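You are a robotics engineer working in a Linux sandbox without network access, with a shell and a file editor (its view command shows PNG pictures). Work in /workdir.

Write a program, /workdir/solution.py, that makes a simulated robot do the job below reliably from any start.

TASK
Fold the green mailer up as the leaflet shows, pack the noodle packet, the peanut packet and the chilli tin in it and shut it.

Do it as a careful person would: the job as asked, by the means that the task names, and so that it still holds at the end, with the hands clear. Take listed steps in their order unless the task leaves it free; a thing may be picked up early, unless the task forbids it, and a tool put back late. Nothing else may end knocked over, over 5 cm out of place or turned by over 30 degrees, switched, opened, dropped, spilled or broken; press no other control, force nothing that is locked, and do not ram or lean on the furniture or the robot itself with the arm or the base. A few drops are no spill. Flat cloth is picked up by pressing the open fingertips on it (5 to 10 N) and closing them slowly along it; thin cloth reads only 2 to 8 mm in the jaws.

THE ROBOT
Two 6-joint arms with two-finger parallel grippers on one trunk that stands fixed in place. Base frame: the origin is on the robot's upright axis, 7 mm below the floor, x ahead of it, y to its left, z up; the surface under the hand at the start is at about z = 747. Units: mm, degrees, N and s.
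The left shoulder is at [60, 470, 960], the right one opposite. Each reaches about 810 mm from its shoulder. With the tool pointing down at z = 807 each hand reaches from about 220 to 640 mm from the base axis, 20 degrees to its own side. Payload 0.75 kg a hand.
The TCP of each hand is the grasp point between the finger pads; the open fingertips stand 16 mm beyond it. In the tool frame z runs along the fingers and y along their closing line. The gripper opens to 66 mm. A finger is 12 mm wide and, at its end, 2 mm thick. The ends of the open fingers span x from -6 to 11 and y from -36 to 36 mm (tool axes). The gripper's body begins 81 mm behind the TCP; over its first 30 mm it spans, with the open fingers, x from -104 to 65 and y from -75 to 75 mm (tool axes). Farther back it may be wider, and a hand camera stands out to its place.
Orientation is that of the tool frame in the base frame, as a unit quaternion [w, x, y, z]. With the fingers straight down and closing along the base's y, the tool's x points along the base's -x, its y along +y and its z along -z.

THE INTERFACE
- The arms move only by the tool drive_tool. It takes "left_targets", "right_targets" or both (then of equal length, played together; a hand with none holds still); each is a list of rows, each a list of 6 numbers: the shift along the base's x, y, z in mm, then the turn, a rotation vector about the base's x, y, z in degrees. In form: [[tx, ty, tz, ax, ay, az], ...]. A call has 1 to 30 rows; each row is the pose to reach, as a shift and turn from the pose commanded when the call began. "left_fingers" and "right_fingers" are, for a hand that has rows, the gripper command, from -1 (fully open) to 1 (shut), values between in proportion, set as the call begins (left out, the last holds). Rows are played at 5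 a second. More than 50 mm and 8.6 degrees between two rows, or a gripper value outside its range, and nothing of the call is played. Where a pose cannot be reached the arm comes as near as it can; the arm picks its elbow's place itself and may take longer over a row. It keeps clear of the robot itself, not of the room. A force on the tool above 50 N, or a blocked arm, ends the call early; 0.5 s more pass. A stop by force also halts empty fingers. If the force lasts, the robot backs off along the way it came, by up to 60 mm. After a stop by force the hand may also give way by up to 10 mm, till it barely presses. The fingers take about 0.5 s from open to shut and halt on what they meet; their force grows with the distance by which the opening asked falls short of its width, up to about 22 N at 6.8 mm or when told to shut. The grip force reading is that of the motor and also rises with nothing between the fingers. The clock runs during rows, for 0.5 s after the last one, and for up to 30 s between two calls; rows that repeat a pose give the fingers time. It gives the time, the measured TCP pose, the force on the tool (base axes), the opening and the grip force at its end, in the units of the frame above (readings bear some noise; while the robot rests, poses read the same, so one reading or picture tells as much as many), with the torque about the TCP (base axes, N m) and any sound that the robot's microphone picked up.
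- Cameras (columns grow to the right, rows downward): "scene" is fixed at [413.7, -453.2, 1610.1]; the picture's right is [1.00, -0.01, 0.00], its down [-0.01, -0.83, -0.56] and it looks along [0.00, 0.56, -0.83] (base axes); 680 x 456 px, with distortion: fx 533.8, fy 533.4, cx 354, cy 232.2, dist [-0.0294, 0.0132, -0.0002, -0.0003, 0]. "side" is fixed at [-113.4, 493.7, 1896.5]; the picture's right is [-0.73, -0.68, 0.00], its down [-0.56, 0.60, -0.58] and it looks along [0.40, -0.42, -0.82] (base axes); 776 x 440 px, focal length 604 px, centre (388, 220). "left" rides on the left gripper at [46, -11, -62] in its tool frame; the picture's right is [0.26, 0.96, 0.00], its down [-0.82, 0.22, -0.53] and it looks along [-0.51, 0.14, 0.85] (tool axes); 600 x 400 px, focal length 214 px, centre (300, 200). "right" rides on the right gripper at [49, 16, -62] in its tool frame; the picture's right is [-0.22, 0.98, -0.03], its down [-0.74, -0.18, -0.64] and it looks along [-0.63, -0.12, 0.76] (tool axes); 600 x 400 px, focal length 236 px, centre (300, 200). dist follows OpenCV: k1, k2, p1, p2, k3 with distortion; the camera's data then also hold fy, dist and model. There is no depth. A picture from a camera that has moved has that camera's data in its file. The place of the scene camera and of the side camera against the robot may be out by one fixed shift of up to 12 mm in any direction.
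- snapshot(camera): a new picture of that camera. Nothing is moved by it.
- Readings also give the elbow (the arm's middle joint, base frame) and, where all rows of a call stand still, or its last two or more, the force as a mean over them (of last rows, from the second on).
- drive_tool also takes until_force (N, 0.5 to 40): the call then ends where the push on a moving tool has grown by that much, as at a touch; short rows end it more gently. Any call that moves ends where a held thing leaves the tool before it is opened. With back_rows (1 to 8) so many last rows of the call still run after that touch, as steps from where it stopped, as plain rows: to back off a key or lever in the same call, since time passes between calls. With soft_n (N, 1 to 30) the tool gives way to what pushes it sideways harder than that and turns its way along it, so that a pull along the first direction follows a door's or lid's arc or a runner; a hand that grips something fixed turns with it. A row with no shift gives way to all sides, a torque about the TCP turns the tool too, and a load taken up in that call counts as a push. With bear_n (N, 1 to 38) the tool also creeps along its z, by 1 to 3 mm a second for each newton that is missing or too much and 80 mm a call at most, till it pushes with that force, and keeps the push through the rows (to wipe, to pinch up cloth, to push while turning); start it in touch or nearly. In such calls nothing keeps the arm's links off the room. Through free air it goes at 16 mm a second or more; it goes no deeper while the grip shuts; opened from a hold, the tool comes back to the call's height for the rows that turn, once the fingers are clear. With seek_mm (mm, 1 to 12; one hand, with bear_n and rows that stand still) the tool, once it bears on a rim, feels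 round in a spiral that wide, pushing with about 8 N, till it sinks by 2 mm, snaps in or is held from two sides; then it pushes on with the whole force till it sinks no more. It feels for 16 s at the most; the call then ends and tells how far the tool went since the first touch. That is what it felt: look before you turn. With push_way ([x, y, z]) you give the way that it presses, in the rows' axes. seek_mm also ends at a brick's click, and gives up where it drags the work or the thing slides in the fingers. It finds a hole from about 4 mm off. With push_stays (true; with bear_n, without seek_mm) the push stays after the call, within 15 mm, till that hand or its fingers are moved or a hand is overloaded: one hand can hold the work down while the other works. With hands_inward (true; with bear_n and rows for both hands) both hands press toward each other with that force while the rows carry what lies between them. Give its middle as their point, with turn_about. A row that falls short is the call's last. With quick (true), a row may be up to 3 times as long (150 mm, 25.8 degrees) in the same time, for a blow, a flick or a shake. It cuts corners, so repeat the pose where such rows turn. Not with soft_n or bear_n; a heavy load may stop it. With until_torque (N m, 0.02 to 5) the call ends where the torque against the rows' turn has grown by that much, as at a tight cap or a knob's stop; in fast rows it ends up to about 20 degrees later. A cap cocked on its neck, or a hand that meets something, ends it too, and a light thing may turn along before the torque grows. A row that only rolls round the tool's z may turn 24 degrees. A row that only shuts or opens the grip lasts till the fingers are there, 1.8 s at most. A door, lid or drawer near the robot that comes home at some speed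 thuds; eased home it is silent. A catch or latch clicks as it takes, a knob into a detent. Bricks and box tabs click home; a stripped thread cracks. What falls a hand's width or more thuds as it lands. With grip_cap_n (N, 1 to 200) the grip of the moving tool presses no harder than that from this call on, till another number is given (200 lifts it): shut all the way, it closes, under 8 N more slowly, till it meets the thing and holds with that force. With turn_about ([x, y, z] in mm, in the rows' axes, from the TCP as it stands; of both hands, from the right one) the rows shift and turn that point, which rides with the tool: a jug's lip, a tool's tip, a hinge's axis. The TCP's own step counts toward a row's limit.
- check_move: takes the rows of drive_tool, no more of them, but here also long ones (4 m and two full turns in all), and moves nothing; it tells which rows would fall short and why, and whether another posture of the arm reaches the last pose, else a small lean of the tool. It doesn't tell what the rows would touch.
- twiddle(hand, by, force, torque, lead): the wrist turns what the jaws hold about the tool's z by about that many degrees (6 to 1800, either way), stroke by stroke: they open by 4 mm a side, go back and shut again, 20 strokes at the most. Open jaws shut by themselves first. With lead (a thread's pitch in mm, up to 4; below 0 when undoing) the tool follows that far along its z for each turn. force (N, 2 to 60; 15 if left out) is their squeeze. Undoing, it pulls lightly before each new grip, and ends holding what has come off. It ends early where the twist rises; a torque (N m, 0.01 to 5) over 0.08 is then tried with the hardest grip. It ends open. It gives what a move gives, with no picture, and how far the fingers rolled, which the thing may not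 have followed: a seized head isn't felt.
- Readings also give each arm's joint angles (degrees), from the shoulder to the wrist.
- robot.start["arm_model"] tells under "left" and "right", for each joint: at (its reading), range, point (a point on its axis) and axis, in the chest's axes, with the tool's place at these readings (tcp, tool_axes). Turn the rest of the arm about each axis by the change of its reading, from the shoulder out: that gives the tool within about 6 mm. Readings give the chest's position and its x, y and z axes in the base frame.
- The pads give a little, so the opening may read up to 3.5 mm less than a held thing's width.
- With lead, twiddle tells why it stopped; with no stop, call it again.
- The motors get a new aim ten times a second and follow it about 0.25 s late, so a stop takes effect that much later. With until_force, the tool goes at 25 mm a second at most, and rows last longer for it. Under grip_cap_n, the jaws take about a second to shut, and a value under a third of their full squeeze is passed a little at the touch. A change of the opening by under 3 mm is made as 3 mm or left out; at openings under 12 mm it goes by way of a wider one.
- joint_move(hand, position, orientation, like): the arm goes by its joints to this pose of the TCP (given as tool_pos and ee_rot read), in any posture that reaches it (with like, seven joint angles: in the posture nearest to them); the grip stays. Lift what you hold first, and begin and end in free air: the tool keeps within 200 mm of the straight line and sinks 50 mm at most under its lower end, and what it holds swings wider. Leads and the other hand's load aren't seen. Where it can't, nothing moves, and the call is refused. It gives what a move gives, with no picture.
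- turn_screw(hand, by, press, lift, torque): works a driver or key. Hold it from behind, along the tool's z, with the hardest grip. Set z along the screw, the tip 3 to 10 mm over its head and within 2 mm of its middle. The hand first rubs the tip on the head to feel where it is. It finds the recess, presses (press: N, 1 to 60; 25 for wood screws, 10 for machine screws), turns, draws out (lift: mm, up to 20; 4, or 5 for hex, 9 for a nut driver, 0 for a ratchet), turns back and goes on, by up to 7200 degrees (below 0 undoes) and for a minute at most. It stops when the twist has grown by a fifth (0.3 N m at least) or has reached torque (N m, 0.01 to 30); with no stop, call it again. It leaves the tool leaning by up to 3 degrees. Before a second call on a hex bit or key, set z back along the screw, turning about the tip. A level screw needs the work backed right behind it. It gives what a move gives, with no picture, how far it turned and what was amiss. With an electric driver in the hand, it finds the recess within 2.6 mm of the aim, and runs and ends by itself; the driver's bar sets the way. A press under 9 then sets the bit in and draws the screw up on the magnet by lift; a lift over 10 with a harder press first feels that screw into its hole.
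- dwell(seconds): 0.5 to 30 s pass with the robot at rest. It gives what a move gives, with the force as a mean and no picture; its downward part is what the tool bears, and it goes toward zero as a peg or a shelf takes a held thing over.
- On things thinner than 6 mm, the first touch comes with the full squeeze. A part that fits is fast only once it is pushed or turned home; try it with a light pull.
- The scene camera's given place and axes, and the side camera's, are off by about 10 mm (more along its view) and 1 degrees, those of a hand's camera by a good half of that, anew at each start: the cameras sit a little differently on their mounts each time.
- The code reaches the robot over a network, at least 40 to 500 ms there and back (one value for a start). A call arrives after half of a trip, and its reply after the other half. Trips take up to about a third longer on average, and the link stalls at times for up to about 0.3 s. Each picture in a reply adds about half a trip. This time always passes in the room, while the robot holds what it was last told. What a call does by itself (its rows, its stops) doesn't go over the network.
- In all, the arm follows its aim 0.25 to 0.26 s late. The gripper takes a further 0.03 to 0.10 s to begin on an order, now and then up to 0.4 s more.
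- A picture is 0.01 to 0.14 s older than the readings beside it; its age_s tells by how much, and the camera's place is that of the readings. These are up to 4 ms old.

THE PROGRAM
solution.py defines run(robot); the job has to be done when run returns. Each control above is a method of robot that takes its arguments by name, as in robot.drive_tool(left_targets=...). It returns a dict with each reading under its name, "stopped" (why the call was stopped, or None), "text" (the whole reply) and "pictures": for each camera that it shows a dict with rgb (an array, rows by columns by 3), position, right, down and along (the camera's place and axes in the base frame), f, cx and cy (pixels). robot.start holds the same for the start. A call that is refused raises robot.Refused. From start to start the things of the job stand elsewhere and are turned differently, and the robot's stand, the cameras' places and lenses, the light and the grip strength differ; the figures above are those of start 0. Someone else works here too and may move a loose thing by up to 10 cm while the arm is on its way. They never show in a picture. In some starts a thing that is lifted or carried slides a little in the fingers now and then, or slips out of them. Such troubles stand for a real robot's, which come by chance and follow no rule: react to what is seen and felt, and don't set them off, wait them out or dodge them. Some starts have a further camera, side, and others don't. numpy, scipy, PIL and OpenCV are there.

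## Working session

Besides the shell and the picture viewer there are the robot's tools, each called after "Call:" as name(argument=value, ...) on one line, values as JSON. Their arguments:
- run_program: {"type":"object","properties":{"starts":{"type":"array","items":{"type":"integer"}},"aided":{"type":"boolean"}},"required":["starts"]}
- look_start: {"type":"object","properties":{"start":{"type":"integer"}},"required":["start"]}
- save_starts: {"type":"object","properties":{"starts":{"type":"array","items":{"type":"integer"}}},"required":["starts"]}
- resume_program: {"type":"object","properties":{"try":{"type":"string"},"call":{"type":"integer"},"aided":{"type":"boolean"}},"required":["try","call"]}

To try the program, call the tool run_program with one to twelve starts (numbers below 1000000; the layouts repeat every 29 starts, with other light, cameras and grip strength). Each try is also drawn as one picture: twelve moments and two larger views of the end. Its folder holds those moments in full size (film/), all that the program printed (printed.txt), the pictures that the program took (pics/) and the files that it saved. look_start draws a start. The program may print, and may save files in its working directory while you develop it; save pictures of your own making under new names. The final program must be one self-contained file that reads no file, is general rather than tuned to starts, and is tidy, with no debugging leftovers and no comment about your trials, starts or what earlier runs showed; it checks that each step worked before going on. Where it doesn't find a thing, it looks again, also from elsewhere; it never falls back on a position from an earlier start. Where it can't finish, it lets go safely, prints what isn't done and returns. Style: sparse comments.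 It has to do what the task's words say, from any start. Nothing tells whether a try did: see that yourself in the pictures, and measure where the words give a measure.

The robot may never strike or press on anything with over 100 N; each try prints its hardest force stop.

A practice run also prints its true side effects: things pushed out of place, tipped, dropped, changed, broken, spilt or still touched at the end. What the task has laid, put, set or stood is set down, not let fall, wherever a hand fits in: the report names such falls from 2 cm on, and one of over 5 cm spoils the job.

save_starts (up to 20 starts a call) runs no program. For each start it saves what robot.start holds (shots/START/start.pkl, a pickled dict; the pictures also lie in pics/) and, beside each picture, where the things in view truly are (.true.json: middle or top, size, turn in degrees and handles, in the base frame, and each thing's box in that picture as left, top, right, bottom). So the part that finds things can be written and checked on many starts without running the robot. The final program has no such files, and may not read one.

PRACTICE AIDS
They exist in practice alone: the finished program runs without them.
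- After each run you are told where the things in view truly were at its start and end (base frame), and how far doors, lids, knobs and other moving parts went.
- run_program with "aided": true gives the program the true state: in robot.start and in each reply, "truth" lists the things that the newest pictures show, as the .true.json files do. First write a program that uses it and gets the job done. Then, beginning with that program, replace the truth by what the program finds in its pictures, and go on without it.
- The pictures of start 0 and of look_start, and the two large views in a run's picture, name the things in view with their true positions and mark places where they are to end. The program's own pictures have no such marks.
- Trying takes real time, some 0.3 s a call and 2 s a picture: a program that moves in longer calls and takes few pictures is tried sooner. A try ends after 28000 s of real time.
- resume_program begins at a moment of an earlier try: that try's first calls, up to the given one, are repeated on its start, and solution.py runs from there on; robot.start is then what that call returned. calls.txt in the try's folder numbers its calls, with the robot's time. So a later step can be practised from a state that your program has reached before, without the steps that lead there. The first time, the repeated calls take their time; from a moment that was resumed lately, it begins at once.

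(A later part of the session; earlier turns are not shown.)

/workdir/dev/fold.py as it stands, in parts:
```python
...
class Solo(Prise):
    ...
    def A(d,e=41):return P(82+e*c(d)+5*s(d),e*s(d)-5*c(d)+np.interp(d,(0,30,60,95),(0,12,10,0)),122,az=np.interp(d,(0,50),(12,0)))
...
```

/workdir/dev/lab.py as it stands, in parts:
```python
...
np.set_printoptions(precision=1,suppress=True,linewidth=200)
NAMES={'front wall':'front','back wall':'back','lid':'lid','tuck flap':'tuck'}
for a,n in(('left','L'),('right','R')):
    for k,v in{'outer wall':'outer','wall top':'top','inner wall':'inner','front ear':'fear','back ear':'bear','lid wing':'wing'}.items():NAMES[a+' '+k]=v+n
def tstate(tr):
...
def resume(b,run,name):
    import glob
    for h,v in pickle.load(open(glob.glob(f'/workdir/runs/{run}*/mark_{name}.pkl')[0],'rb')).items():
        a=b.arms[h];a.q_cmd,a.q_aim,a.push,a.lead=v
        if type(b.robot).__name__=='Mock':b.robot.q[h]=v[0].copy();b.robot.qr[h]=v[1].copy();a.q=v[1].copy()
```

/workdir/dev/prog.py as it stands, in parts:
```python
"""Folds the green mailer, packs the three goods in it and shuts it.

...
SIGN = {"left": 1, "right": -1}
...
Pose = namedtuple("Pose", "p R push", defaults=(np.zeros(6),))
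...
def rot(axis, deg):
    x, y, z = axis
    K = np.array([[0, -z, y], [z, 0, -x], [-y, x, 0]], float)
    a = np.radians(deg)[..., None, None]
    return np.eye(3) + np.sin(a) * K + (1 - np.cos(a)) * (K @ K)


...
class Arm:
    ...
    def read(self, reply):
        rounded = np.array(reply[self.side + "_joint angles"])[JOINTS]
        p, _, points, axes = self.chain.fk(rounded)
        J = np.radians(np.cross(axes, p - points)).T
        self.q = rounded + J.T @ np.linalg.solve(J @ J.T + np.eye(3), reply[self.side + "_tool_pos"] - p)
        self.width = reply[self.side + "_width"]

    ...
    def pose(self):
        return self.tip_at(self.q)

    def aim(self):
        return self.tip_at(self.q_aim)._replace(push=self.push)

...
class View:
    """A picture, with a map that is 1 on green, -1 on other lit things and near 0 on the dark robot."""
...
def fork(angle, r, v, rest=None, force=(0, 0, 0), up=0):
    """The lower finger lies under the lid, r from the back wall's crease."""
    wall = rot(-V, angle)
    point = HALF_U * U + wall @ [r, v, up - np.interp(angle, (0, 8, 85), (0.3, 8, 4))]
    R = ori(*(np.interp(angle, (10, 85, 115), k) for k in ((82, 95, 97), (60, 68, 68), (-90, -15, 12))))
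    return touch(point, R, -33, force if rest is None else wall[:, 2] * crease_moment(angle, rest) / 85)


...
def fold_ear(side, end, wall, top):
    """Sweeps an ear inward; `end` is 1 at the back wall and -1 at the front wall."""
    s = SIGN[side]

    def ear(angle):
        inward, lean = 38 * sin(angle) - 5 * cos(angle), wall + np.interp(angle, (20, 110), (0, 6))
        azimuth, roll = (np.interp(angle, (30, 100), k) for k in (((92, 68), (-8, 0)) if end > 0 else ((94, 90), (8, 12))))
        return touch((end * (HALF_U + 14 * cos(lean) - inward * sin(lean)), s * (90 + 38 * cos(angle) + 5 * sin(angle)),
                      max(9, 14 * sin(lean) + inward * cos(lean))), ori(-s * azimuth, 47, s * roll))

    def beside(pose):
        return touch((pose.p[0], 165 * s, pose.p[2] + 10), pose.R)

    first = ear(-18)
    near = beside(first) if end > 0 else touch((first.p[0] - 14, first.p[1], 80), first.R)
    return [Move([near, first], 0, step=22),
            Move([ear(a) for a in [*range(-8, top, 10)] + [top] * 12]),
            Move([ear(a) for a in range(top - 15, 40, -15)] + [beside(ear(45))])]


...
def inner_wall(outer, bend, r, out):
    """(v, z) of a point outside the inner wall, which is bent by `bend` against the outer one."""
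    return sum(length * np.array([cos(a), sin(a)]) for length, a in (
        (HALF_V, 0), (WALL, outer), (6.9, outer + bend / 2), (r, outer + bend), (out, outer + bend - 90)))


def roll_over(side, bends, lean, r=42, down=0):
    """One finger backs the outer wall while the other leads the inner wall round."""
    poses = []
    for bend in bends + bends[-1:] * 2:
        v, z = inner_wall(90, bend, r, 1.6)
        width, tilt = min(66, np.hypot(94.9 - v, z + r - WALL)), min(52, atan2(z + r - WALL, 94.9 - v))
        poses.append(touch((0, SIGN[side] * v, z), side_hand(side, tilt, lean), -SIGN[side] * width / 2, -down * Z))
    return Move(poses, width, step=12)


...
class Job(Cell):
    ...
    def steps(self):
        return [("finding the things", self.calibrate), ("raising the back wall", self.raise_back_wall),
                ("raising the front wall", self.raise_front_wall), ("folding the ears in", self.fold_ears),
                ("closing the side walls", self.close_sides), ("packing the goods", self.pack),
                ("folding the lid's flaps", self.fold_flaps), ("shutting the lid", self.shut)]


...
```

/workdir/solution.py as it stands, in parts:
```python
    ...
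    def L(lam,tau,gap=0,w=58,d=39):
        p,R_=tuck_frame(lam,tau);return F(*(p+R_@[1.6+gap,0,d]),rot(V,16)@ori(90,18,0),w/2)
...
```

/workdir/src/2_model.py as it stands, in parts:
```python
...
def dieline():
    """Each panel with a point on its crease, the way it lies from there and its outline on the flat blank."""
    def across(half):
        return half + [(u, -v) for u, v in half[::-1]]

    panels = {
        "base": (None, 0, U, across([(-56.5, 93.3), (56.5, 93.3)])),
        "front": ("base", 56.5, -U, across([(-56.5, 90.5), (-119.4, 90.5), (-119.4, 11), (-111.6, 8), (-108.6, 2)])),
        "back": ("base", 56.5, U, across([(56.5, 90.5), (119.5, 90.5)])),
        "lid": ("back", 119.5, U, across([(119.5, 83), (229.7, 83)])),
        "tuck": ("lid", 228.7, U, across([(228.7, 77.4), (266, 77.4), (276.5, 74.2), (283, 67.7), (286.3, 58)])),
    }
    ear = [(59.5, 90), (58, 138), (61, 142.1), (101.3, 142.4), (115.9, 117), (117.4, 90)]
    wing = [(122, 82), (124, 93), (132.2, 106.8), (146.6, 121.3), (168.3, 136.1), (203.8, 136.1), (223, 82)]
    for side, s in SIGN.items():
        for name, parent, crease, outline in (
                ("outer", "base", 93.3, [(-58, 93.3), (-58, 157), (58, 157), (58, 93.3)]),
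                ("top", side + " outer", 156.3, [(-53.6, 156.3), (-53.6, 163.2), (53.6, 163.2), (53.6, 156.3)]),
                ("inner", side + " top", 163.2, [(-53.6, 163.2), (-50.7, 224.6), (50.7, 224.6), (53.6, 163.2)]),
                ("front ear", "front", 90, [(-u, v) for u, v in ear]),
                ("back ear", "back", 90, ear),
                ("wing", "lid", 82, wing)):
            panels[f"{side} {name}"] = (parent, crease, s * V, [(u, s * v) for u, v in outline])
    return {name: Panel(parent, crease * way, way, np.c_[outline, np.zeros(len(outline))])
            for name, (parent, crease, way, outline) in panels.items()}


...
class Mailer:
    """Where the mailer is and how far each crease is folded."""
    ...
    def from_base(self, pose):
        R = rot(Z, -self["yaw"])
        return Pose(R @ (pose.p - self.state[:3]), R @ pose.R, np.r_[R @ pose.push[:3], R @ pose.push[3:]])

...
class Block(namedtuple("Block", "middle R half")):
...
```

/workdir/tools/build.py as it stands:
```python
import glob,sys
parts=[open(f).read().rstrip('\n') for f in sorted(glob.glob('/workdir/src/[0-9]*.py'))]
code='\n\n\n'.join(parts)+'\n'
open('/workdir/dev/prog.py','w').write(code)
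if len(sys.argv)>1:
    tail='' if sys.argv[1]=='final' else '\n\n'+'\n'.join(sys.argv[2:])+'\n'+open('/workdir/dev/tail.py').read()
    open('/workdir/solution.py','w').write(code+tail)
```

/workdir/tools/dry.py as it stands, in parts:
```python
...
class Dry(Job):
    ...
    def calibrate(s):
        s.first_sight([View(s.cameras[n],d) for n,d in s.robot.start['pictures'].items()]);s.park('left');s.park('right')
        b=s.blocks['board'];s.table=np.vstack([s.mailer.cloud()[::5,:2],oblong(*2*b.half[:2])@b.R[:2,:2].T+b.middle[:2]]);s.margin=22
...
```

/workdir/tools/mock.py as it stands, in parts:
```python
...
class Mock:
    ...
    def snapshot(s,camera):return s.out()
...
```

View /workdir/start0/pics/000_scene.png

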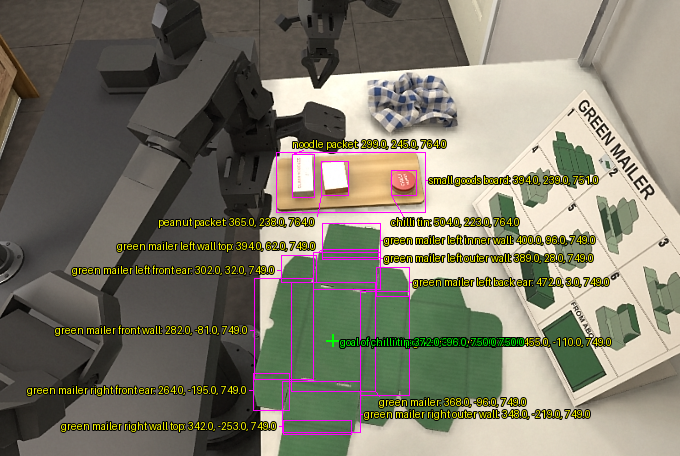

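View /workdir/view/a.png

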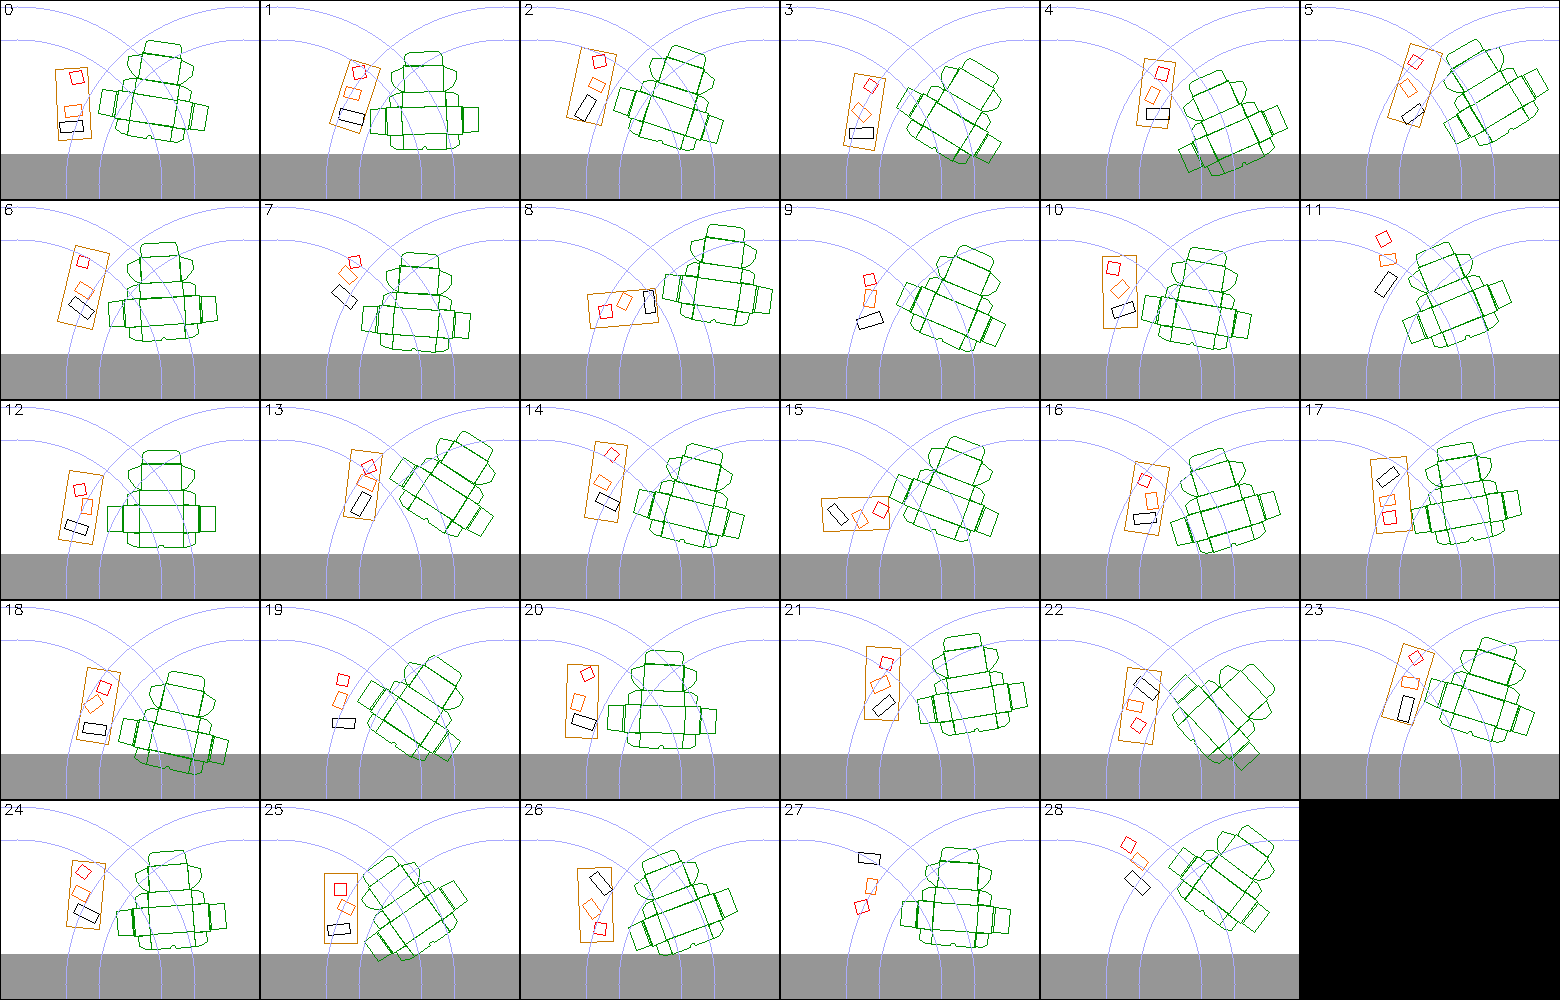

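```bash
cd /workdir && cat > dev/tail.py <<'EOF'
import glob as _glob, pickle as _pickle, time as _time, traceback as _tb, sys as _sys
np.set_printoptions(precision=0, suppress=True, linewidth=200)
_NAMES = {'front wall': 'front', 'back wall': 'back', 'lid': 'lid', 'tuck flap': 'tuck'}
for _a in SIGN:
    for _k, _v in {'outer wall': 'outer', 'wall top': 'top', 'inner wall': 'inner', 'front ear': 'front ear', 'back ear': 'back ear', 'lid wing': 'wing'}.items():
        _NAMES[_a + ' ' + _k] = _a + ' ' + _v
_short = lambda k: k.replace('left ', 'L').replace('right ', 'R').replace('front ear', 'fe').replace('back ear', 'be')
_i = lambda v: ','.join('%.0f' % x for x in np.ravel(v)).replace('-0,', '0,')
_log = open('log.txt', 'w', buffering=1)
_print = print
def print(*a):
    _print(str(a[0])[:150]); _log.write('PRINT ' + str(a[0]) + '\n')
def _pack(o):
    if isinstance(o, Block): return ('Block', tuple(o))
    if isinstance(o, Pose): return ('Pose', tuple(o))
    if isinstance(o, Mailer): return ('Mailer', o.state.copy())
    if isinstance(o, dict): return ('dict', {k: _pack(v) for k, v in o.items()})
    return ('', _pickle.loads(_pickle.dumps(o)))
def _unpack(t):
    k, v = t
    return Block(*v) if k == 'Block' else Pose(*v) if k == 'Pose' else Mailer(v) if k == 'Mailer' else {a: _unpack(b) for a, b in v.items()} if k == 'dict' else v
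class Dev(Job):
    n0 = 0; t = 0; M = None; bias = np.zeros(4)
    def __init__(s, robot):
        s.A = {}; s.shown = {}; s.things = {}; s.saved = []
        super().__init__(robot); s.truth(robot.start)
    def n(s): return s.robot._n - 1 + s.n0
    def truth(s, r):
        s.t = r.get('time_s', s.t)
        for t in r.get('truth') or []:
            if t['name'] == 'green mailer': s.M = np.r_[t['centre'], (t['yaw'] + 270) % 360 - 180, t['tilt']]
            elif t['name'][13:] in _NAMES and 'now' in t: s.A[_NAMES[t['name'][13:]]] = t['now']
            elif 'mailer' not in t['name']: s.things[t['name']] = np.r_[t['centre'], t['yaw'], t.get('tilt', 0)]
    def news(s):
        o = ''
        for k, v in [('M', s.M), *s.A.items(), *s.things.items()]:
            if v is not None and np.abs(v - s.shown.get(k, 0)).max() >= 2: s.shown[k] = v; o += f' {_short(k)}={_i(v)}'
        return o
    def say(s, text): _log.write(f'#{s.n()} {s.t:.0f}s {text}{s.news()}\n')
    def take(s, r):
        s.truth(r); super().take(r)
        if r.get('heard') or r.get('stopped'): s.say(f"! {r.get('heard') or ''} {r.get('stopped') or ''}")
        return r
    def view(s, name):
        r = s.robot.snapshot(camera=name); s.truth(r); v = View(s.cameras[name], r['pictures'][name])
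        if globals().get('KEEP', 1):
            d = dict(r['pictures'][name]); d['rgb'] = cv2.imencode('.png', np.asarray(d['rgb'], np.uint8))[1]
            with open('views.pkl', 'ab') as f:
                _pickle.dump(dict(n=s.n(), name=name, data=d, q={h: a.q for h, a in s.arms.items()}, w={h: a.width for h, a in s.arms.items()}, fix={k: c.fix.copy() for k, c in s.cameras.items()}, cast=s.cameras[name].cast,
                                  state=s.mailer and s.mailer.state.copy(), M=s.M, A=dict(s.A), things=dict(s.things)), f)
        return v
    def hand(s, h):
        a = s.arms[h]; p = s.mailer.from_base(a.pose()).p; R = rot(Z, -s.mailer['yaw'])
        return f"{h[0]}({_i(p)}) e({_i(p - s.mailer.from_base(a.aim()).p)}) L({_i(R @ a.load())}) w{a.width:.0f}"
    def act(s, side, move):
        try: return super().act(side, move)
        finally: s.say('  ' + s.hand(side))
    def travel(s, side, goal, *a, **k):
        n = s.n(); super().travel(side, goal, *a, **k); s.say(f'  go{s.n() - n} ' + s.hand(side))
    def look(s, *c, **k):
        b = s.mailer.state[:4].copy(); r = super().look(*c, **k); m = s.mailer.state[:4]
        s.say(f"look ({_i(m)}) d({_i(m - b)})" + (f" err({_i(m - s.M[:4] - s.bias)})" if s.M is not None else '') + ''.join(f" {_short(k)}:{s.mailer[k]:.0f}/{s.A.get(k, np.nan):.0f}" for k in c)); return r
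    def crease(s, side, name, *a, **k): s.say(f'CREASE {name}'); return super().crease(side, name, *a, **k)
    def hold(s, side, *a, **k): s.say(f'HOLD {side}'); return super().hold(side, *a, **k)
    def best_place(s, *a, **k):
        r = super().best_place(*a, **k); s.say(f'PLACE ({_i(r[0])}) short {r[1]:.0f}'); return r
    def calibrate(s):
        super().calibrate()
        if s.M is not None: s.bias = s.mailer.state[:4] - s.M[:4]
        s.say('CAL bias ' + ' '.join('%.1f' % x for x in s.bias) + ''.join(f"\n   {k} " + ' '.join('%.1f' % x for x in c.fix[0 if c.arm else 6:]) for k, c in s.cameras.items()))
    def dump(s):
        own = {k: _pack(v) for k, v in s.__dict__.items() if k not in ('robot', 'arms', 'cameras', 'saved', 'n0')}
        return own, {h: {k: _pack(v) for k, v in a.__dict__.items() if k not in ('chain', 'offset')} for h, a in s.arms.items()}, {k: {a: _pack(b) for a, b in c.__dict__.items() if a != 'arm'} for k, c in s.cameras.items()}
    def load(s, d):
        s.__dict__.update({k: _unpack(v) for k, v in d[0].items()})
        for h, a in s.arms.items(): a.__dict__.update({k: _unpack(v) for k, v in d[1][h].items()})
        for k, c in s.cameras.items():
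            c.fix[:] = d[2][k]['fix'][1]; c.__dict__.update({a: _unpack(b) for a, b in d[2][k].items() if a != 'fix'})
def run(robot):
    t0 = _time.time(); marks = {}; first = 0; resume = globals().get('RESUME')
    if resume:
        start, marks = _pickle.load(open(_glob.glob(f'/workdir/runs/{resume[0]}_*/marks.pkl')[0], 'rb'))
        now, robot.start, first = robot.start, start, resume[1]
    job = Dev(robot)
    if resume:
        job.load(marks[first][1]); job.n0 = marks[first][0] - job.n()
        marks = {k: v for k, v in marks.items() if k <= first}
    try:
        for i, (name, step) in list(enumerate(job.steps()))[first:globals().get('LAST', 99) + 1]:
            marks[i] = job.n(), job.dump(); _pickle.dump((robot.start, marks), open('marks.pkl', 'wb'))
            job.say(f'STEP {i} {name}'); globals().get('TRY', lambda j: step())(job)
            if 'TRY' in globals(): break
        marks[i + 1] = job.n(), job.dump(); _pickle.dump((robot.start, marks), open('marks.pkl', 'wb'))
    except Stuck as e: print(f'STUCK step {i}: {e}')
    except Exception: _log.write(_tb.format_exc()); _print(_tb.format_exc()[-500:])
    print(f"marks {' '.join(f'{k}:{v[0]}' for k, v in marks.items())} sim {job.t:.0f} real {_time.time() - t0:.0f}")
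EOF
python3 tools/build.py dev "LAST=99" && python3 -c "import ast;ast.parse(open('solution.py').read())" && head -5 runs/094_start0/calls.txt && grep -n "_n" dev/*.py | grep robot | head
```

```text
1 2.3 s joint_move
2 3.3 s drive_tool
3 4.7 s drive_tool
4 7.6 s drive_tool
5 8.6 s drive_tool
dev/fold.py:18:        print(f"  #{b.robot._n-1+b.n0} z{e[2]:.1f} finger{f-e} w{a.width:.0f} L{(a.load(Y*s.dy)@b.Rm).round(1)} yaw{M['yaw']}",' '.join(f"{A.get(n,np.nan):.1f}" for n in s.names))
dev/fold.py:27:def mock(b):return type(b.robot).__name__=='Mock'
dev/lab.py:34:        s.states[s.robot._n-1+s.n0]={h:(a.q_cmd,a.q_aim,a.push,a.lead) for h,a in s.arms.items()},s.reply.get('truth');pickle.dump(s.states,open('states.pkl','wb'))
dev/lab.py:42:            if type(s.robot).__name__=='Mock':a.q_cmd=v[1]-a.sag(v[1]);s.robot.q[h]=a.q_cmd.copy();s.robot.qr[h]=v[1].copy();a.q=v[1].copy();s.reply['truth']=s.robot.r['truth']=tr
dev/lab.py:45:        M,A=tstate(s.reply.get('truth'));o=f"{tag:8s} #{s.robot._n-1+s.n0}"
dev/lab.py:86:    if type(b.robot).__name__=='Mock':M=tstate(b.reply['truth'])[0];M['centre'][:2]=x,y;M['yaw']=yaw-90
dev/lab.py:110:    pickle.dump({h:(a.q_cmd,a.q_aim,a.push,a.lead) for h,a in b.arms.items()},open(f'mark_{name}.pkl','wb'));print('MARK',name,b.robot._n)
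dev/lab.py:115:        if type(b.robot).__name__=='Mock':b.robot.q[h]=v[0].copy();b.robot.qr[h]=v[1].copy();a.q=v[1].copy()
dev/steps.py:47:    if type(b.robot).__name__!='Mock' and not float(b.ang(name))>=lo:b.save();raise SystemExit(f'abort {name} {b.ang(name)}')
dev/tail.py:27:    def n(s): return s.robot._n - 1 + s.n0
```

Call:
run_program(starts=[0,12], aided=true)

```text
start 0: the program ran to its end; ended at 3 s after 1 calls; force stops 0; side effects: none; picture: runs/095_start0/film.png
truly, at the start (base frame, mm): green mailer middle [368.0, -96.0, 749.0], turned -99.0 degrees; noodle packet middle [299.0, 245.0, 764.0], turned 94.0 degrees; green mailer inside top [372.0, -96.0, 750.0], turned -99.0 degrees; peanut packet middle [365.0, 238.0, 764.0], turned 97.0 degrees; chilli tin middle [504.0, 223.0, 764.0], turned 102.0 degrees; small goods board middle [394.0, 239.0, 751.0], turned -87.0 degrees; green mailer front wall middle [282.0, -81.0, 749.0], turned to 0.0 degrees (shut 90.0, open 0.0); green mailer left front ear middle [302.0, 32.0, 749.0], turned to -0.0 degrees (shut 90.0, open 0.0); green mailer left inner wall middle [400.0, 96.0, 749.0], turned to 0.0 degrees (shut 90.0, open 0.0); green mailer left outer wall middle [389.0, 28.0, 749.0], turned to -0.0 degrees (shut 90.0, open 0.0); green mailer left wall top middle [394.0, 62.0, 749.0], turned to 0.0 degrees (shut 90.0, open 0.0); green mailer right front ear middle [264.0, -195.0, 749.0], turned to -0.0 degrees (shut 90.0, open 0.0); green mailer right outer wall middle [348.0, -219.0, 749.0], turned to -0.0 degrees (shut 90.0, open 0.0); green mailer back wall middle [455.0, -110.0, 749.0], turned to -0.0 degrees (shut 90.0, open 0.0); green mailer left back ear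 middle [472.0, 3.0, 749.0], turned to 0.0 degrees (shut 90.0, open 0.0); green mailer right wall top middle [342.0, -253.0, 749.0], turned to 0.0 degrees (shut 90.0, open 0.0)
truly, at the end (base frame, mm): green mailer middle [368.0, -96.0, 749.0], turned -99.0 degrees; noodle packet middle [299.0, 245.0, 764.0], turned 94.0 degrees; green mailer inside top [372.0, -96.0, 750.0], turned -99.0 degrees; peanut packet middle [365.0, 238.0, 764.0], turned 97.0 degrees; chilli tin middle [504.0, 223.0, 764.0], turned 102.0 degrees; napkin middle [540.0, 464.0, 763.0], its own corners [[568.0, 508.0, 766.0], [637.0, 389.0, 756.0], [489.0, 403.0, 748.0], [440.0, 543.0, 748.0]], 25% lying open; small goods board middle [394.0, 239.0, 751.0], turned -87.0 degrees; green mailer front wall middle [282.0, -81.0, 749.0], turned to 0.0 degrees (shut 90.0, open 0.0); green mailer left front ear middle [302.0, 32.0, 749.0], turned to -0.0 degrees (shut 90.0, open 0.0); green mailer left outer wall middle [389.0, 28.0, 749.0], turned to -0.0 degrees (shut 90.0, open 0.0); green mailer right front ear middle [264.0, -195.0, 749.0], turned to -0.0 degrees (shut 90.0, open 0.0); green mailer left wall top middle [394.0, 62.0, 749.0], turned to 0.0 degrees (shut 90.0, open 0.0); green mailer right outer wall middle [348.0, -219.0, 749.0], turned to -0.0 degrees (shut 90.0, open 0.0); green mailer back wall middle [455.0, -110.0, 749.0], turned to -0.0 degrees (shut 90.0, open 0.0); green mailer left inner wall middle [400.0, 96.0, 749.0], turned to 0.0 degrees (shut 90.0, open 0.0); green mailer left back ear middle [472.0, 3.0, 749.0], turned to 0.0 degrees (shut 90.0, open 0.0)
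truly, parts that move: green mailer front wall turns from 90 (shut) to 0 (open) degrees: 0 at the start, 0 to 0 on the way, 0 at the end; green mailer left front ear turns from 90 (shut) to 0 (open) degrees: -0 at the start, -0 to -0 on the way, -0 at the end; green mailer left inner wall turns from 90 (shut) to 0 (open) degrees: 0 at the start, 0 to 0 on the way, 0 at the end; green mailer left outer wall turns from 90 (shut) to 0 (open) degrees: -0 at the start, -0 to -0 on the way, -0 at the end; green mailer left wall top turns from 90 (shut) to 0 (open) degrees: 0 at the start, 0 to 0 on the way, 0 at the end; green mailer right front ear turns from 90 (shut) to 0 (open) degrees: -0 at the start, -0 to -0 on the way, -0 at the end; green mailer right outer wall turns from 90 (shut) to 0 (open) degrees: -0 at the start, -0 to -0 on the way, -0 at the end; green mailer back wall turns from 90 (shut) to 0 (open) degrees: -0 at the start, -0 to -0 on the way, -0 at the end
ove(
        hand=side, position=p.tolist(), like=np.insert(state[1], 2, 0).tolist(),
        orientation=np.roll(Rotation.from_matrix(R).as_quat(), 1).tolist()))
  File "solution.py", line 1424, in take
    s.truth(r); super().take(r)
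    ~~~~~~~^^^
  File "solution.py", line 1416, in truth
    elif 'mailer' not in t['name']: s.things[t['name']] = np.r_[t['centre'], t['yaw'], t.get('tilt', 0)]
                                                                             ~^^^^^^^
KeyError: 'yaw'

marks 0:0 sim 3 real 3

start 12: the program ran to its end; ended at 3 s after 1 calls; force stops 0; side effects: none; picture: runs/095_start12/film.png
truly, at the start (base frame, mm): green mailer middle [331.0, -129.0, 747.0], turned -90.0 degrees; noodle packet middle [297.0, 224.0, 764.0], turned 72.0 degrees; green mailer inside top [335.0, -129.0, 749.0], turned -90.0 degrees; peanut packet middle [385.0, 182.0, 763.0], turned -5.0 degrees; chilli tin middle [452.0, 210.0, 763.0], turned -78.0 degrees; green mailer front wall middle [243.0, -129.0, 747.0], turned to 0.0 degrees (shut 90.0, open 0.0); green mailer back wall middle [419.0, -128.0, 747.0], turned to -0.0 degrees (shut 90.0, open 0.0); small goods board middle [379.0, 206.0, 750.0], turned -99.0 degrees; green mailer left outer wall middle [330.0, -4.0, 747.0], turned to -0.0 degrees (shut 90.0, open 0.0); green mailer left front ear middle [244.0, -14.0, 747.0], turned to -0.0 degrees (shut 90.0, open 0.0); green mailer left back ear middle [417.0, -13.0, 747.0], turned to 0.0 degrees (shut 90.0, open 0.0); green mailer left wall top middle [330.0, 31.0, 747.0], turned to 0.0 degrees (shut 90.0, open 0.0); green mailer right outer wall middle [331.0, -254.0, 747.0], turned to -0.0 degrees (shut 90.0, open 0.0); green mailer right front ear middle [245.0, -244.0, 747.0], turned to -0.0 degrees (shut 90.0, open 0.0); green mailer right back ear middle [418.0, -243.0, 747.0], turned to 0.0 degrees (shut 90.0, open 0.0); green mailer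 left inner wall middle [330.0, 66.0, 747.0], turned to 0.0 degrees (shut 90.0, open 0.0)
truly, at the end (base frame, mm): green mailer middle [331.0, -129.0, 747.0], turned -90.0 degrees; noodle packet middle [297.0, 224.0, 764.0], turned 72.0 degrees; green mailer inside top [335.0, -129.0, 749.0], turned -90.0 degrees; peanut packet middle [385.0, 182.0, 763.0], turned -5.0 degrees; chilli tin middle [452.0, 210.0, 763.0], turned -78.0 degrees; green mailer front wall middle [243.0, -129.0, 747.0], turned to 0.0 degrees (shut 90.0, open 0.0); green mailer back wall middle [419.0, -128.0, 747.0], turned to -0.0 degrees (shut 90.0, open 0.0); green mailer left outer wall middle [330.0, -4.0, 747.0], turned to -0.0 degrees (shut 90.0, open 0.0); green mailer left front ear middle [244.0, -14.0, 747.0], turned to -0.0 degrees (shut 90.0, open 0.0); green mailer left back ear middle [417.0, -13.0, 747.0], turned to 0.0 degrees (shut 90.0, open 0.0); green mailer left wall top middle [330.0, 31.0, 747.0], turned to 0.0 degrees (shut 90.0, open 0.0); green mailer right outer wall middle [331.0, -254.0, 747.0], turned to -0.0 degrees (shut 90.0, open 0.0); napkin middle [536.0, 434.0, 762.0], its own corners [[567.0, 478.0, 765.0], [632.0, 356.0, 755.0], [484.0, 375.0, 747.0], [439.0, 517.0, 747.0]], 25% lying open; green mailer right front ear middle [245.0, -244.0, 747.0], turned to -0.0 degrees (shut 90.0, open 0.0); green mailer right back ear middle [418.0, -243.0, 747.0], turned to 0.0 degrees (shut 90.0, open 0.0); green mailer left inner wall middle [330.0, 66.0, 747.0], turned to 0.0 degrees (shut 90.0, open 0.0)
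truly, parts that move: green mailer front wall turns from 90 (shut) to 0 (open) degrees: 0 at the start, 0 to 0 on the way, 0 at the end; green mailer back wall turns from 90 (shut) to 0 (open) degrees: -0 at the start, -0 to -0 on the way, -0 at the end; green mailer left outer wall turns from 90 (shut) to 0 (open) degrees: -0 at the start, -0 to -0 on the way, -0 at the end; green mailer left front ear turns from 90 (shut) to 0 (open) degrees: -0 at the start, -0 to -0 on the way, -0 at the end; green mailer left back ear turns from 90 (shut) to 0 (open) degrees: 0 at the start, 0 to 0 on the way, 0 at the end; green mailer left wall top turns from 90 (shut) to 0 (open) degrees: 0 at the start, 0 to 0 on the way, 0 at the end; green mailer right outer wall turns from 90 (shut) to 0 (open) degrees: -0 at the start, -0 to -0 on the way, -0 at the end; green mailer right front ear turns from 90 (shut) to 0 (open) degrees: -0 at the start, -0 to -0 on the way, -0 at the end
ove(
        hand=side, position=p.tolist(), like=np.insert(state[1], 2, 0).tolist(),
        orientation=np.roll(Rotation.from_matrix(R).as_quat(), 1).tolist()))
  File "solution.py", line 1424, in take
    s.truth(r); super().take(r)
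    ~~~~~~~^^^
  File "solution.py", line 1416, in truth
    elif 'mailer' not in t['name']: s.things[t['name']] = np.r_[t['centre'], t['yaw'], t.get('tilt', 0)]
                                                                             ~^^^^^^^
KeyError: 'yaw'

marks 0:0 sim 3 real 3
```

```bash
cd /workdir && sed -i "s/np.r_\[t\['centre'\], t\['yaw'\], t.get('tilt', 0)\]/np.r_[t['centre'], t.get('yaw', 0), t.get('tilt', 0)]/" dev/tail.py && python3 tools/build.py dev "LAST=99"
```

```text
(no output)
```

Call:
run_program(starts=[12], aided=true)

```text
start 12: the program ran to its end; ended at 146 s after 109 calls; force stops 0; side effects: none; picture: runs/096_start12/film.png
truly, at the start (base frame, mm): green mailer middle [331.0, -129.0, 747.0], turned -90.0 degrees; noodle packet middle [297.0, 224.0, 764.0], turned 72.0 degrees; green mailer inside top [335.0, -129.0, 749.0], turned -90.0 degrees; peanut packet middle [385.0, 182.0, 763.0], turned -5.0 degrees; chilli tin middle [452.0, 210.0, 763.0], turned -78.0 degrees; green mailer front wall middle [243.0, -129.0, 747.0], turned to 0.0 degrees (shut 90.0, open 0.0); green mailer back wall middle [419.0, -128.0, 747.0], turned to -0.0 degrees (shut 90.0, open 0.0); small goods board middle [379.0, 206.0, 750.0], turned -99.0 degrees; green mailer left outer wall middle [330.0, -4.0, 747.0], turned to -0.0 degrees (shut 90.0, open 0.0); green mailer left front ear middle [244.0, -14.0, 747.0], turned to -0.0 degrees (shut 90.0, open 0.0); green mailer left back ear middle [417.0, -13.0, 747.0], turned to 0.0 degrees (shut 90.0, open 0.0); green mailer left wall top middle [330.0, 31.0, 747.0], turned to 0.0 degrees (shut 90.0, open 0.0); green mailer right outer wall middle [331.0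, -254.0, 747.0], turned to -0.0 degrees (shut 90.0, open 0.0); green mailer right front ear middle [245.0, -244.0, 747.0], turned to -0.0 degrees (shut 90.0, open 0.0); green mailer right back ear middle [418.0, -243.0, 747.0], turned to 0.0 degrees (shut 90.0, open 0.0); green mailer left inner wall middle [330.0, 66.0, 747.0], turned to 0.0 degrees (shut 90.0, open 0.0)
truly, at the end (base frame, mm): green mailer middle [287.0, -106.0, 748.0], turned -101.0 degrees; noodle packet middle [297.0, 224.0, 764.0], turned 72.0 degrees; green mailer inside top [291.0, -107.0, 749.0], turned -101.0 degrees; peanut packet middle [385.0, 182.0, 763.0], turned -5.0 degrees; chilli tin middle [452.0, 210.0, 763.0], turned -78.0 degrees; green mailer right lid wing middle [423.0, -239.0, 808.0], turned to 6.8 degrees (shut 90.0, open 0.0); green mailer right back ear middle [347.0, -234.0, 762.0], turned to 0.0 degrees (shut 90.0, open 0.0); green mailer lid middle [444.0, -136.0, 805.0], turned to 0.7 degrees (shut 90.0, open 0.0); green mailer tuck flap middle [515.0, -149.0, 846.0], turned to -0.0 degrees (shut 90.0, open 0.0); green mailer right wall top middle [258.0, -263.0, 747.0], turned to 0.0 degrees (shut 90.0, open 0.0); green mailer right inner wall middle [251.0, -297.0, 748.0], turned to 0.0 degrees (shut 90.0, open 0.0); green mailer back wall middle [370.0, -122.0, 763.0], turned to 28.9 degrees (shut 90.0, open 0.0); green mailer right outer wall middle [264.0, -229.0, 748.0], turned to -0.0 degrees (shut 90.0, open 0.0); green mailer front wall middle [201.0, -90.0, 748.0], turned to 1.3 degrees (shut 90.0, open 0.0); green mailer left back ear middle [390.0, -9.0, 762.0], turned to -0.9 degrees (shut 90.0, open 0.0); green mailer left outer wall middle [311.0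, 17.0, 748.0], turned to 0.7 degrees (shut 90.0, open 0.0)
truly, parts that move: green mailer front wall turns from 90 (shut) to 0 (open) degrees: 0 at the start, 0 to 3.5 on the way, 1.3 at the end; green mailer back wall turns from 90 (shut) to 0 (open) degrees: -0 at the start, -0 to 66.9 on the way, 28.9 at the end; green mailer left outer wall turns from 90 (shut) to 0 (open) degrees: -0 at the start, -0 to 3.2 on the way, 0.7 at the end; green mailer left front ear turns from 90 (shut) to 0 (open) degrees: -0 at the start, -0 to 3.8 on the way, 1.4 at the end; green mailer left back ear turns from 90 (shut) to 0 (open) degrees: 0 at the start, -0.9 to 0 on the way, -0.9 at the end; green mailer left wall top turns from 90 (shut) to 0 (open) degrees: 0 at the start, 0 to 0.8 on the way, 0.8 at the end; green mailer right outer wall turns from 90 (shut) to 0 (open) degrees: -0 at the start, -0 to 0.1 on the way, -0 at the end; green mailer right front ear turns from 90 (shut) to 0 (open) degrees: -0 at the start, -0 to -0 on the way, -0 at the end
STUCK step 1: the left arm refused a move: it found no way there; nothing moved
marks 0:0 1:48 sim 146 real 246
```

```bash
cd /workdir && cut -c1-170 runs/096_start12/log.txt | tail -n +2
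```

```text
#1 2s   go1 l(11,574,214) e(1,0,1) L(1,0,-3) w66 napkin=536,434,762,0,0
#2 4s   go1 r(74,-26,80) e(1,-3,1) L(-1,1,1) w66
#5 7s   go2 r(57,-20,83) e(1,0,1) L(-1,-1,0) w66
#7 8s   go1 r(17,-26,111) e(1,1,0) L(-3,-3,3) w66
#9 11s   go1 r(62,-66,101) e(0,1,0) L(-4,-4,6) w66
#11 14s   go1 r(21,-91,102) e(-1,0,-1) L(-1,-1,-0) w66
#15 20s   go3 r(98,-6,89) e(-2,0,1) L(3,2,-0) w66
#18 25s   go2 r(27,2,97) e(0,0,-1) L(1,1,-0) w66
#21 29s   go2 r(-6,17,89) e(0,0,1) L(2,2,-1) w66
#24 33s   go2 r(5,-306,214) e(0,0,1) L(-1,0,0) w66
#25 35s   go1 l(30,81,88) e(-4,-2,1) L(2,-1,-1) w66
#28 38s   go2 l(7,51,111) e(-3,-1,2) L(1,-1,-1) w66
#31 40s   go2 l(-22,42,121) e(2,0,2) L(2,-5,-4) w66
#33 43s   go1 l(52,44,82) e(1,-1,2) L(0,1,1) w66
#36 48s   go2 l(-13,25,98) e(0,0,1) L(-1,3,0) w66
#39 51s   go2 l(86,102,100) e(1,0,-1) L(-1,2,4) w66
#42 55s   go2 l(9,51,110) e(-1,-1,0) L(-2,4,2) w66
#44 58s   go1 l(-41,132,125) e(0,-1,1) L(-6,13,4) w66
#46 62s   go1 l(9,573,214) e(0,-1,1) L(0,0,-0) w66
#48 62s look (333,-134,747,0) d(0,0,0,0) err(2,-5,0,0)
#48 62s CAL bias 4.1 1.5 0.7 0.3
   scene -4.9 7.0 -12.9 0.6 -0.5 0.1
   right -1.7 -0.5 0.4 4.2 -1.1 -0.5 1.8 -2.7 -5.8 0.1 -0.2 -0.2
   left -0.5 0.0 -0.1 0.9 -0.3 1.7 -3.2 6.4 1.8 0.3 -0.6 -0.4
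   side -4.6 7.4 -26.9 -0.2 -0.1 -0.1
#48 62s STEP 1 raising the back wall
#48 62s PLACE (335,-127,748,0) short 0
#48 62s PLACE (335,-127,748,0) short 0
#48 62s PLACE (335,-127,748,0) short 0
#48 62s HOLD left
#49 66s   go1 l(10,61,32) e(-2,-1,1) L(2,-4,-0) w66
#51 66s look (335,-128,748,0) d(0,0,0,0) err(0,0,0,0)
#52 68s   l(12,62,7) e(-1,0,2) L(1,-1,-1) w55
#53 70s   l(11,63,5) e(0,1,-2) L(-2,5,-4) w55
#55 70s look (335,-128,748,0) d(0,0,0,-0) err(0,0,0,0)
#55 70s PLACE (335,-128,748,0) short 0
#56 72s   l(12,63,5) e(0,0,-0) L(-1,2,-26) w55
#58 72s look (335,-128,748,0) d(0,0,0,-0) err(0,0,0,0)
#58 72s CREASE back
#59 74s   go1 r(186,-107,45) e(-1,1,1) L(-1,-1,1) w66
#60 76s   r(187,-108,5) e(0,0,1) L(-2,-1,-1) w66
#61 81s   r(188,-108,5) e(1,-3,-2) L(2,5,-1) w57
#62 83s   r(187,-107,5) e(0,0,1) L(-1,0,-2) w66
#63 85s   r(187,-106,4) e(0,-1,0) L(0,3,-6) w61
#64 89s   r(185,-104,30) e(-2,-4,-5) L(2,5,1) w61 back=4 Rwing=18
#65 90s   r(188,-115,18) e(1,-1,2) L(-3,-1,2) w66 back=0 Rwing=3
#66 93s   r(160,-131,30) e(1,-1,2) L(0,0,-1) w65
#67 96s   r(152,-64,30) e(3,-5,2) L(-1,3,-2) w66 back=6 Rwing=14
#68 102s   r(64,-66,91) e(-1,-2,-0) L(-1,1,3) w66 back=67 Rwing=7
#69 105s   r(123,-155,58) e(0,-1,1) L(-1,0,-0) w66 back=28
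#71 105s look (336,-127,748,1) d(0,0,0,0) err(0,0,0,0) back:29/28
#71 105s PLACE (354,-168,748,-11) short 0
#72 109s   l(32,10,5) e(-11,-6,0) L(6,-7,-15) w54 M=335,-134,747,0,0 back=26
#73 110s   l(3,52,5) e(0,0,-0) L(0,0,-25) w54
#77 110s look (339,-133,748,0) d(-15,35,0,12) err(0,-1,0,0)
#77 110s PLACE (362,-104,748,-9) short 6
#78 114s   l(28,25,5) e(-26,-15,0) L(2,6,-7) w55
#79 115s   l(6,-3,5) e(0,0,-0) L(0,-1,-28) w54
#81 115s look (340,-133,748,1) d(-22,-29,0,9) err(1,-1,0,0)
#81 115s PLACE (358,-100,748,-9) short 9
#82 118s   l(29,40,5) e(-21,-13,0) L(1,6,-7) w55 M=335,-132,747,0,0
#83 120s   l(10,9,5) e(0,1,-0) L(-2,3,-30) w55
#85 120s look (340,-131,748,0) d(-18,-31,0,9) err(1,0,0,-0)
#85 120s HOLD left
#86 121s   l(31,35,11) e(2,-4,6) L(-4,7,1) w55
#87 122s   l(32,33,41) e(1,-2,5) L(-3,5,1) w55
#88 125s   go1 l(-47,60,30) e(1,0,-1) L(-1,3,3) w55
#90 125s look (340,-130,748,0) d(0,1,0,-0) err(0,0,0,-0)
#91 127s   l(-47,60,13) e(1,-1,7) L(4,-9,-3) w66
#92 128s   l(-47,60,13) e(0,0,-0) L(0,0,-27) w66
#94 128s look (340,-130,748,0) d(0,0,0,0) err(1,0,0,-0)
#94 128s CREASE back
#95 129s   go1 r(129,-154,58) e(-1,1,-0) L(1,0,-2) w66
#96 131s   r(129,-57,59) e(-1,1,1) L(-2,-2,2) w66 M=332,-120,748,2,0
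#97 137s   r(0,-73,71) e(-3,-1,-2) L(-1,2,-0) w66 M=285,-108,758,-12,6 front=4 back=51 Louter=3 Lfe=4
#98 141s   r(89,-159,81) e(-1,0,0) L(0,0,-1) w66 M=287,-106,748,-11,0 front=1 back=29 Louter=1 Lfe=1
#102 141s look (343,-115,748,10) d(4,16,0,10) err(52,-10,-1,20) back:49/29
#102 141s HOLD left
#103 143s   l(-37,9,77) e(5,-42,64) L(-2,9,-13) w66
#104 144s   l(-33,-33,165) e(4,-42,63) L(2,-9,-5) w66
PRINT STUCK step 1: the left arm refused a move: it found no way there; nothing moved
PRINT marks 0:0 1:48 sim 146 real 246
```

```bash
cd /workdir && grep -n -B1 "drag(" dev/steps.py dev/shut_ok.py dev/fold.py | cut -c1-220 | head -20; grep -l "drag(" runs/*/solution.py 2>/dev/null | head -3; ls runs/096_start12 runs/096_start12/film | head -40
```

```text
runs/018_start0/solution.py
runs/019_start0/solution.py
runs/020_start0/solution.py
runs/096_start12:
calls.txt
film
film.png
log.txt
marks.pkl
pics
printed.txt
solution.py
views.pkl

runs/096_start12/film:
00_0s.png
01_11s.png
02_29s.png
03_41s.png
04_58s.png
05_66s.png
06_81s.png
07_96s.png
08_110s.png
09_120s.png
10_137s.png
11_146s.png
```

View /workdir/runs/096_start12/film.png

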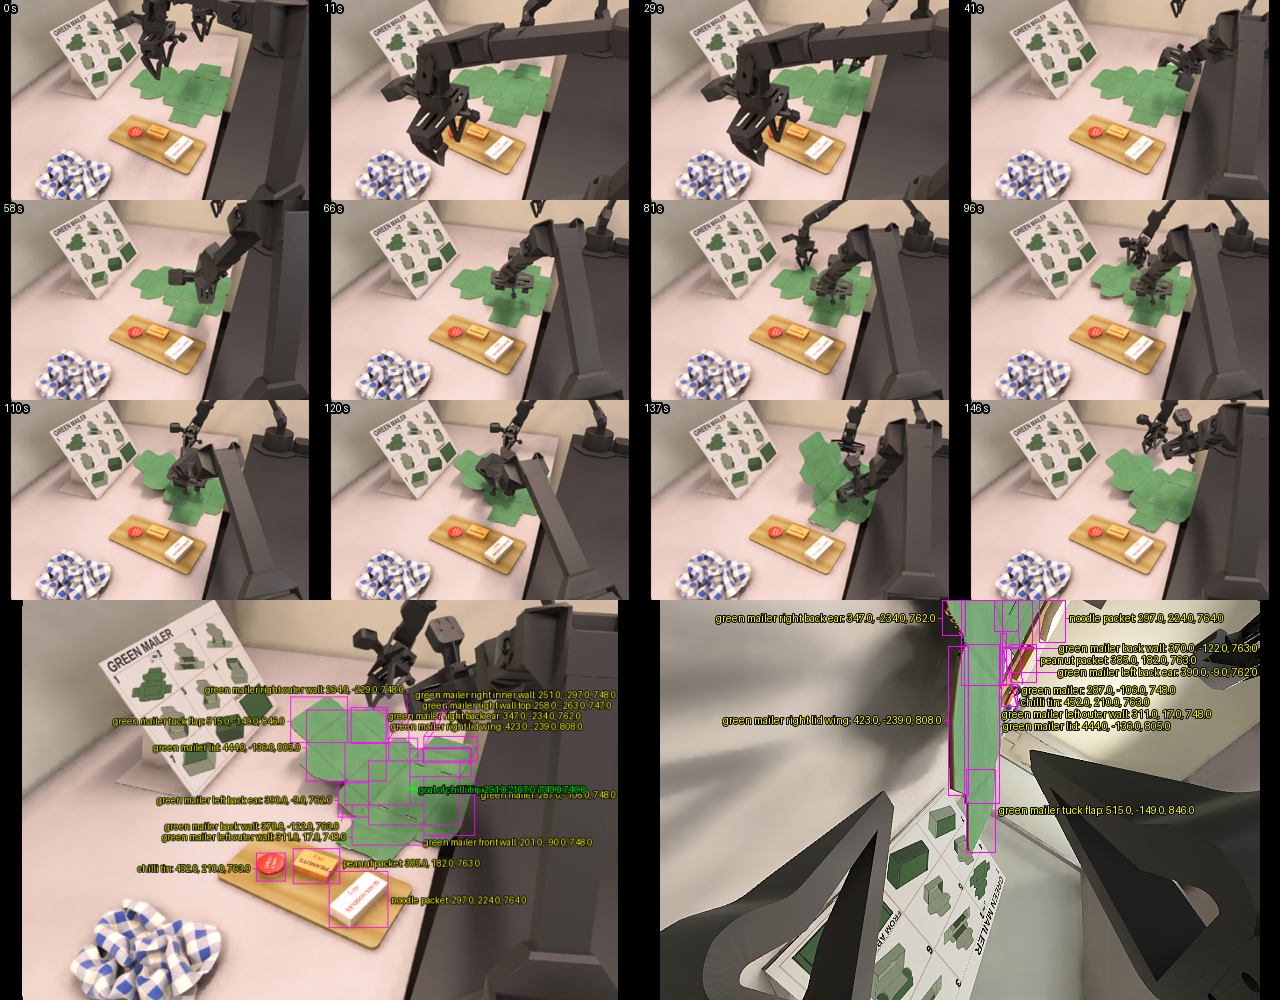

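```bash
cd /workdir && for r in $(grep -l "    drag(\|;drag(" runs/*/solution.py); do echo $r; grep -h -B2 "    drag(\|;drag(" $r | cut -c1-200; done | tail -24
```

```text
runs/041_start0/solution.py
    b=Lab(robot);F=b.F;R=['right']
    H=ori(-60,43,0)
    b.jump('left',F(10,15,50,H));hold(b,'left',10,15,H,66,9);drag(b,'left',385,-125,-24)
runs/042_start0/solution.py
    b=Lab(robot);F=b.F;R=['right']
    H=ori(-60,43,0)
    b.jump('left',F(10,15,50,H));hold(b,'left',10,15,H,66,9);drag(b,'left',385,-125,-30)
runs/043_start0/solution.py
    b=Lab(robot);F=b.F;R=['right']
    H=ori(-60,43,0)
    b.jump('left',F(10,15,50,H));hold(b,'left',10,15,H,66,9);drag(b,'left',390,-120,-16)
runs/080_start0/solution.py
    b=Lab(robot);F=b.F;h='right';g='left';R=[h];G=[g];b.back_to('079',139);a=b.arms[h];o=b.arms[g];b.snap('scene');b.locate()
    b.move({h:[F(-40,-200,70,ori(90,55,0))]})
    drag(b,g,425,-85,35,4);b.rep('turned',G);p,Rg=o.pose();b.move({g:[(p,Rg,np.r_[-10*Z,0,0,0])]*2});b.snap('scene');b.locate()
runs/081_start0/solution.py
def run(robot):
    b=Lab(robot);F=b.F;h='right';g='left';R=[h];G=[g];b.back_to('080',168);b.show=('wing','lid','tuck','back','front');a=b.arms[h];o=b.arms[g];b.snap('scene');b.locate()
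    leave_wall(b,g);drag(b,h,400,-80,-10,4);p,Rg=a.pose();b.move({h:[(p,Rg,np.r_[-10*Z,0,0,0])]*2});b.snap('side');b.locate();b.rep('turned',R)
runs/091_start0/solution.py
def run(robot):
    b=Lab(robot);F=b.F;h='right';g='left';R=[h];G=[g];b.back_to('089',210);b.show=('lid','tuck');a=b.arms[h];o=b.arms[g];b.snap('scene');b.locate();r0=59
    up(b,h,[(0,-50,30)]);drag(b,g,350,-55,0,4);p,Rg=o.pose();b.move({g:[(p,Rg)]*3});b.move({g:[(p,Rg)]*2},grips={g:24});up(b,g,[(-38,0,42),(-40,110,60)]);b.locate();b.rep('left',G)
```

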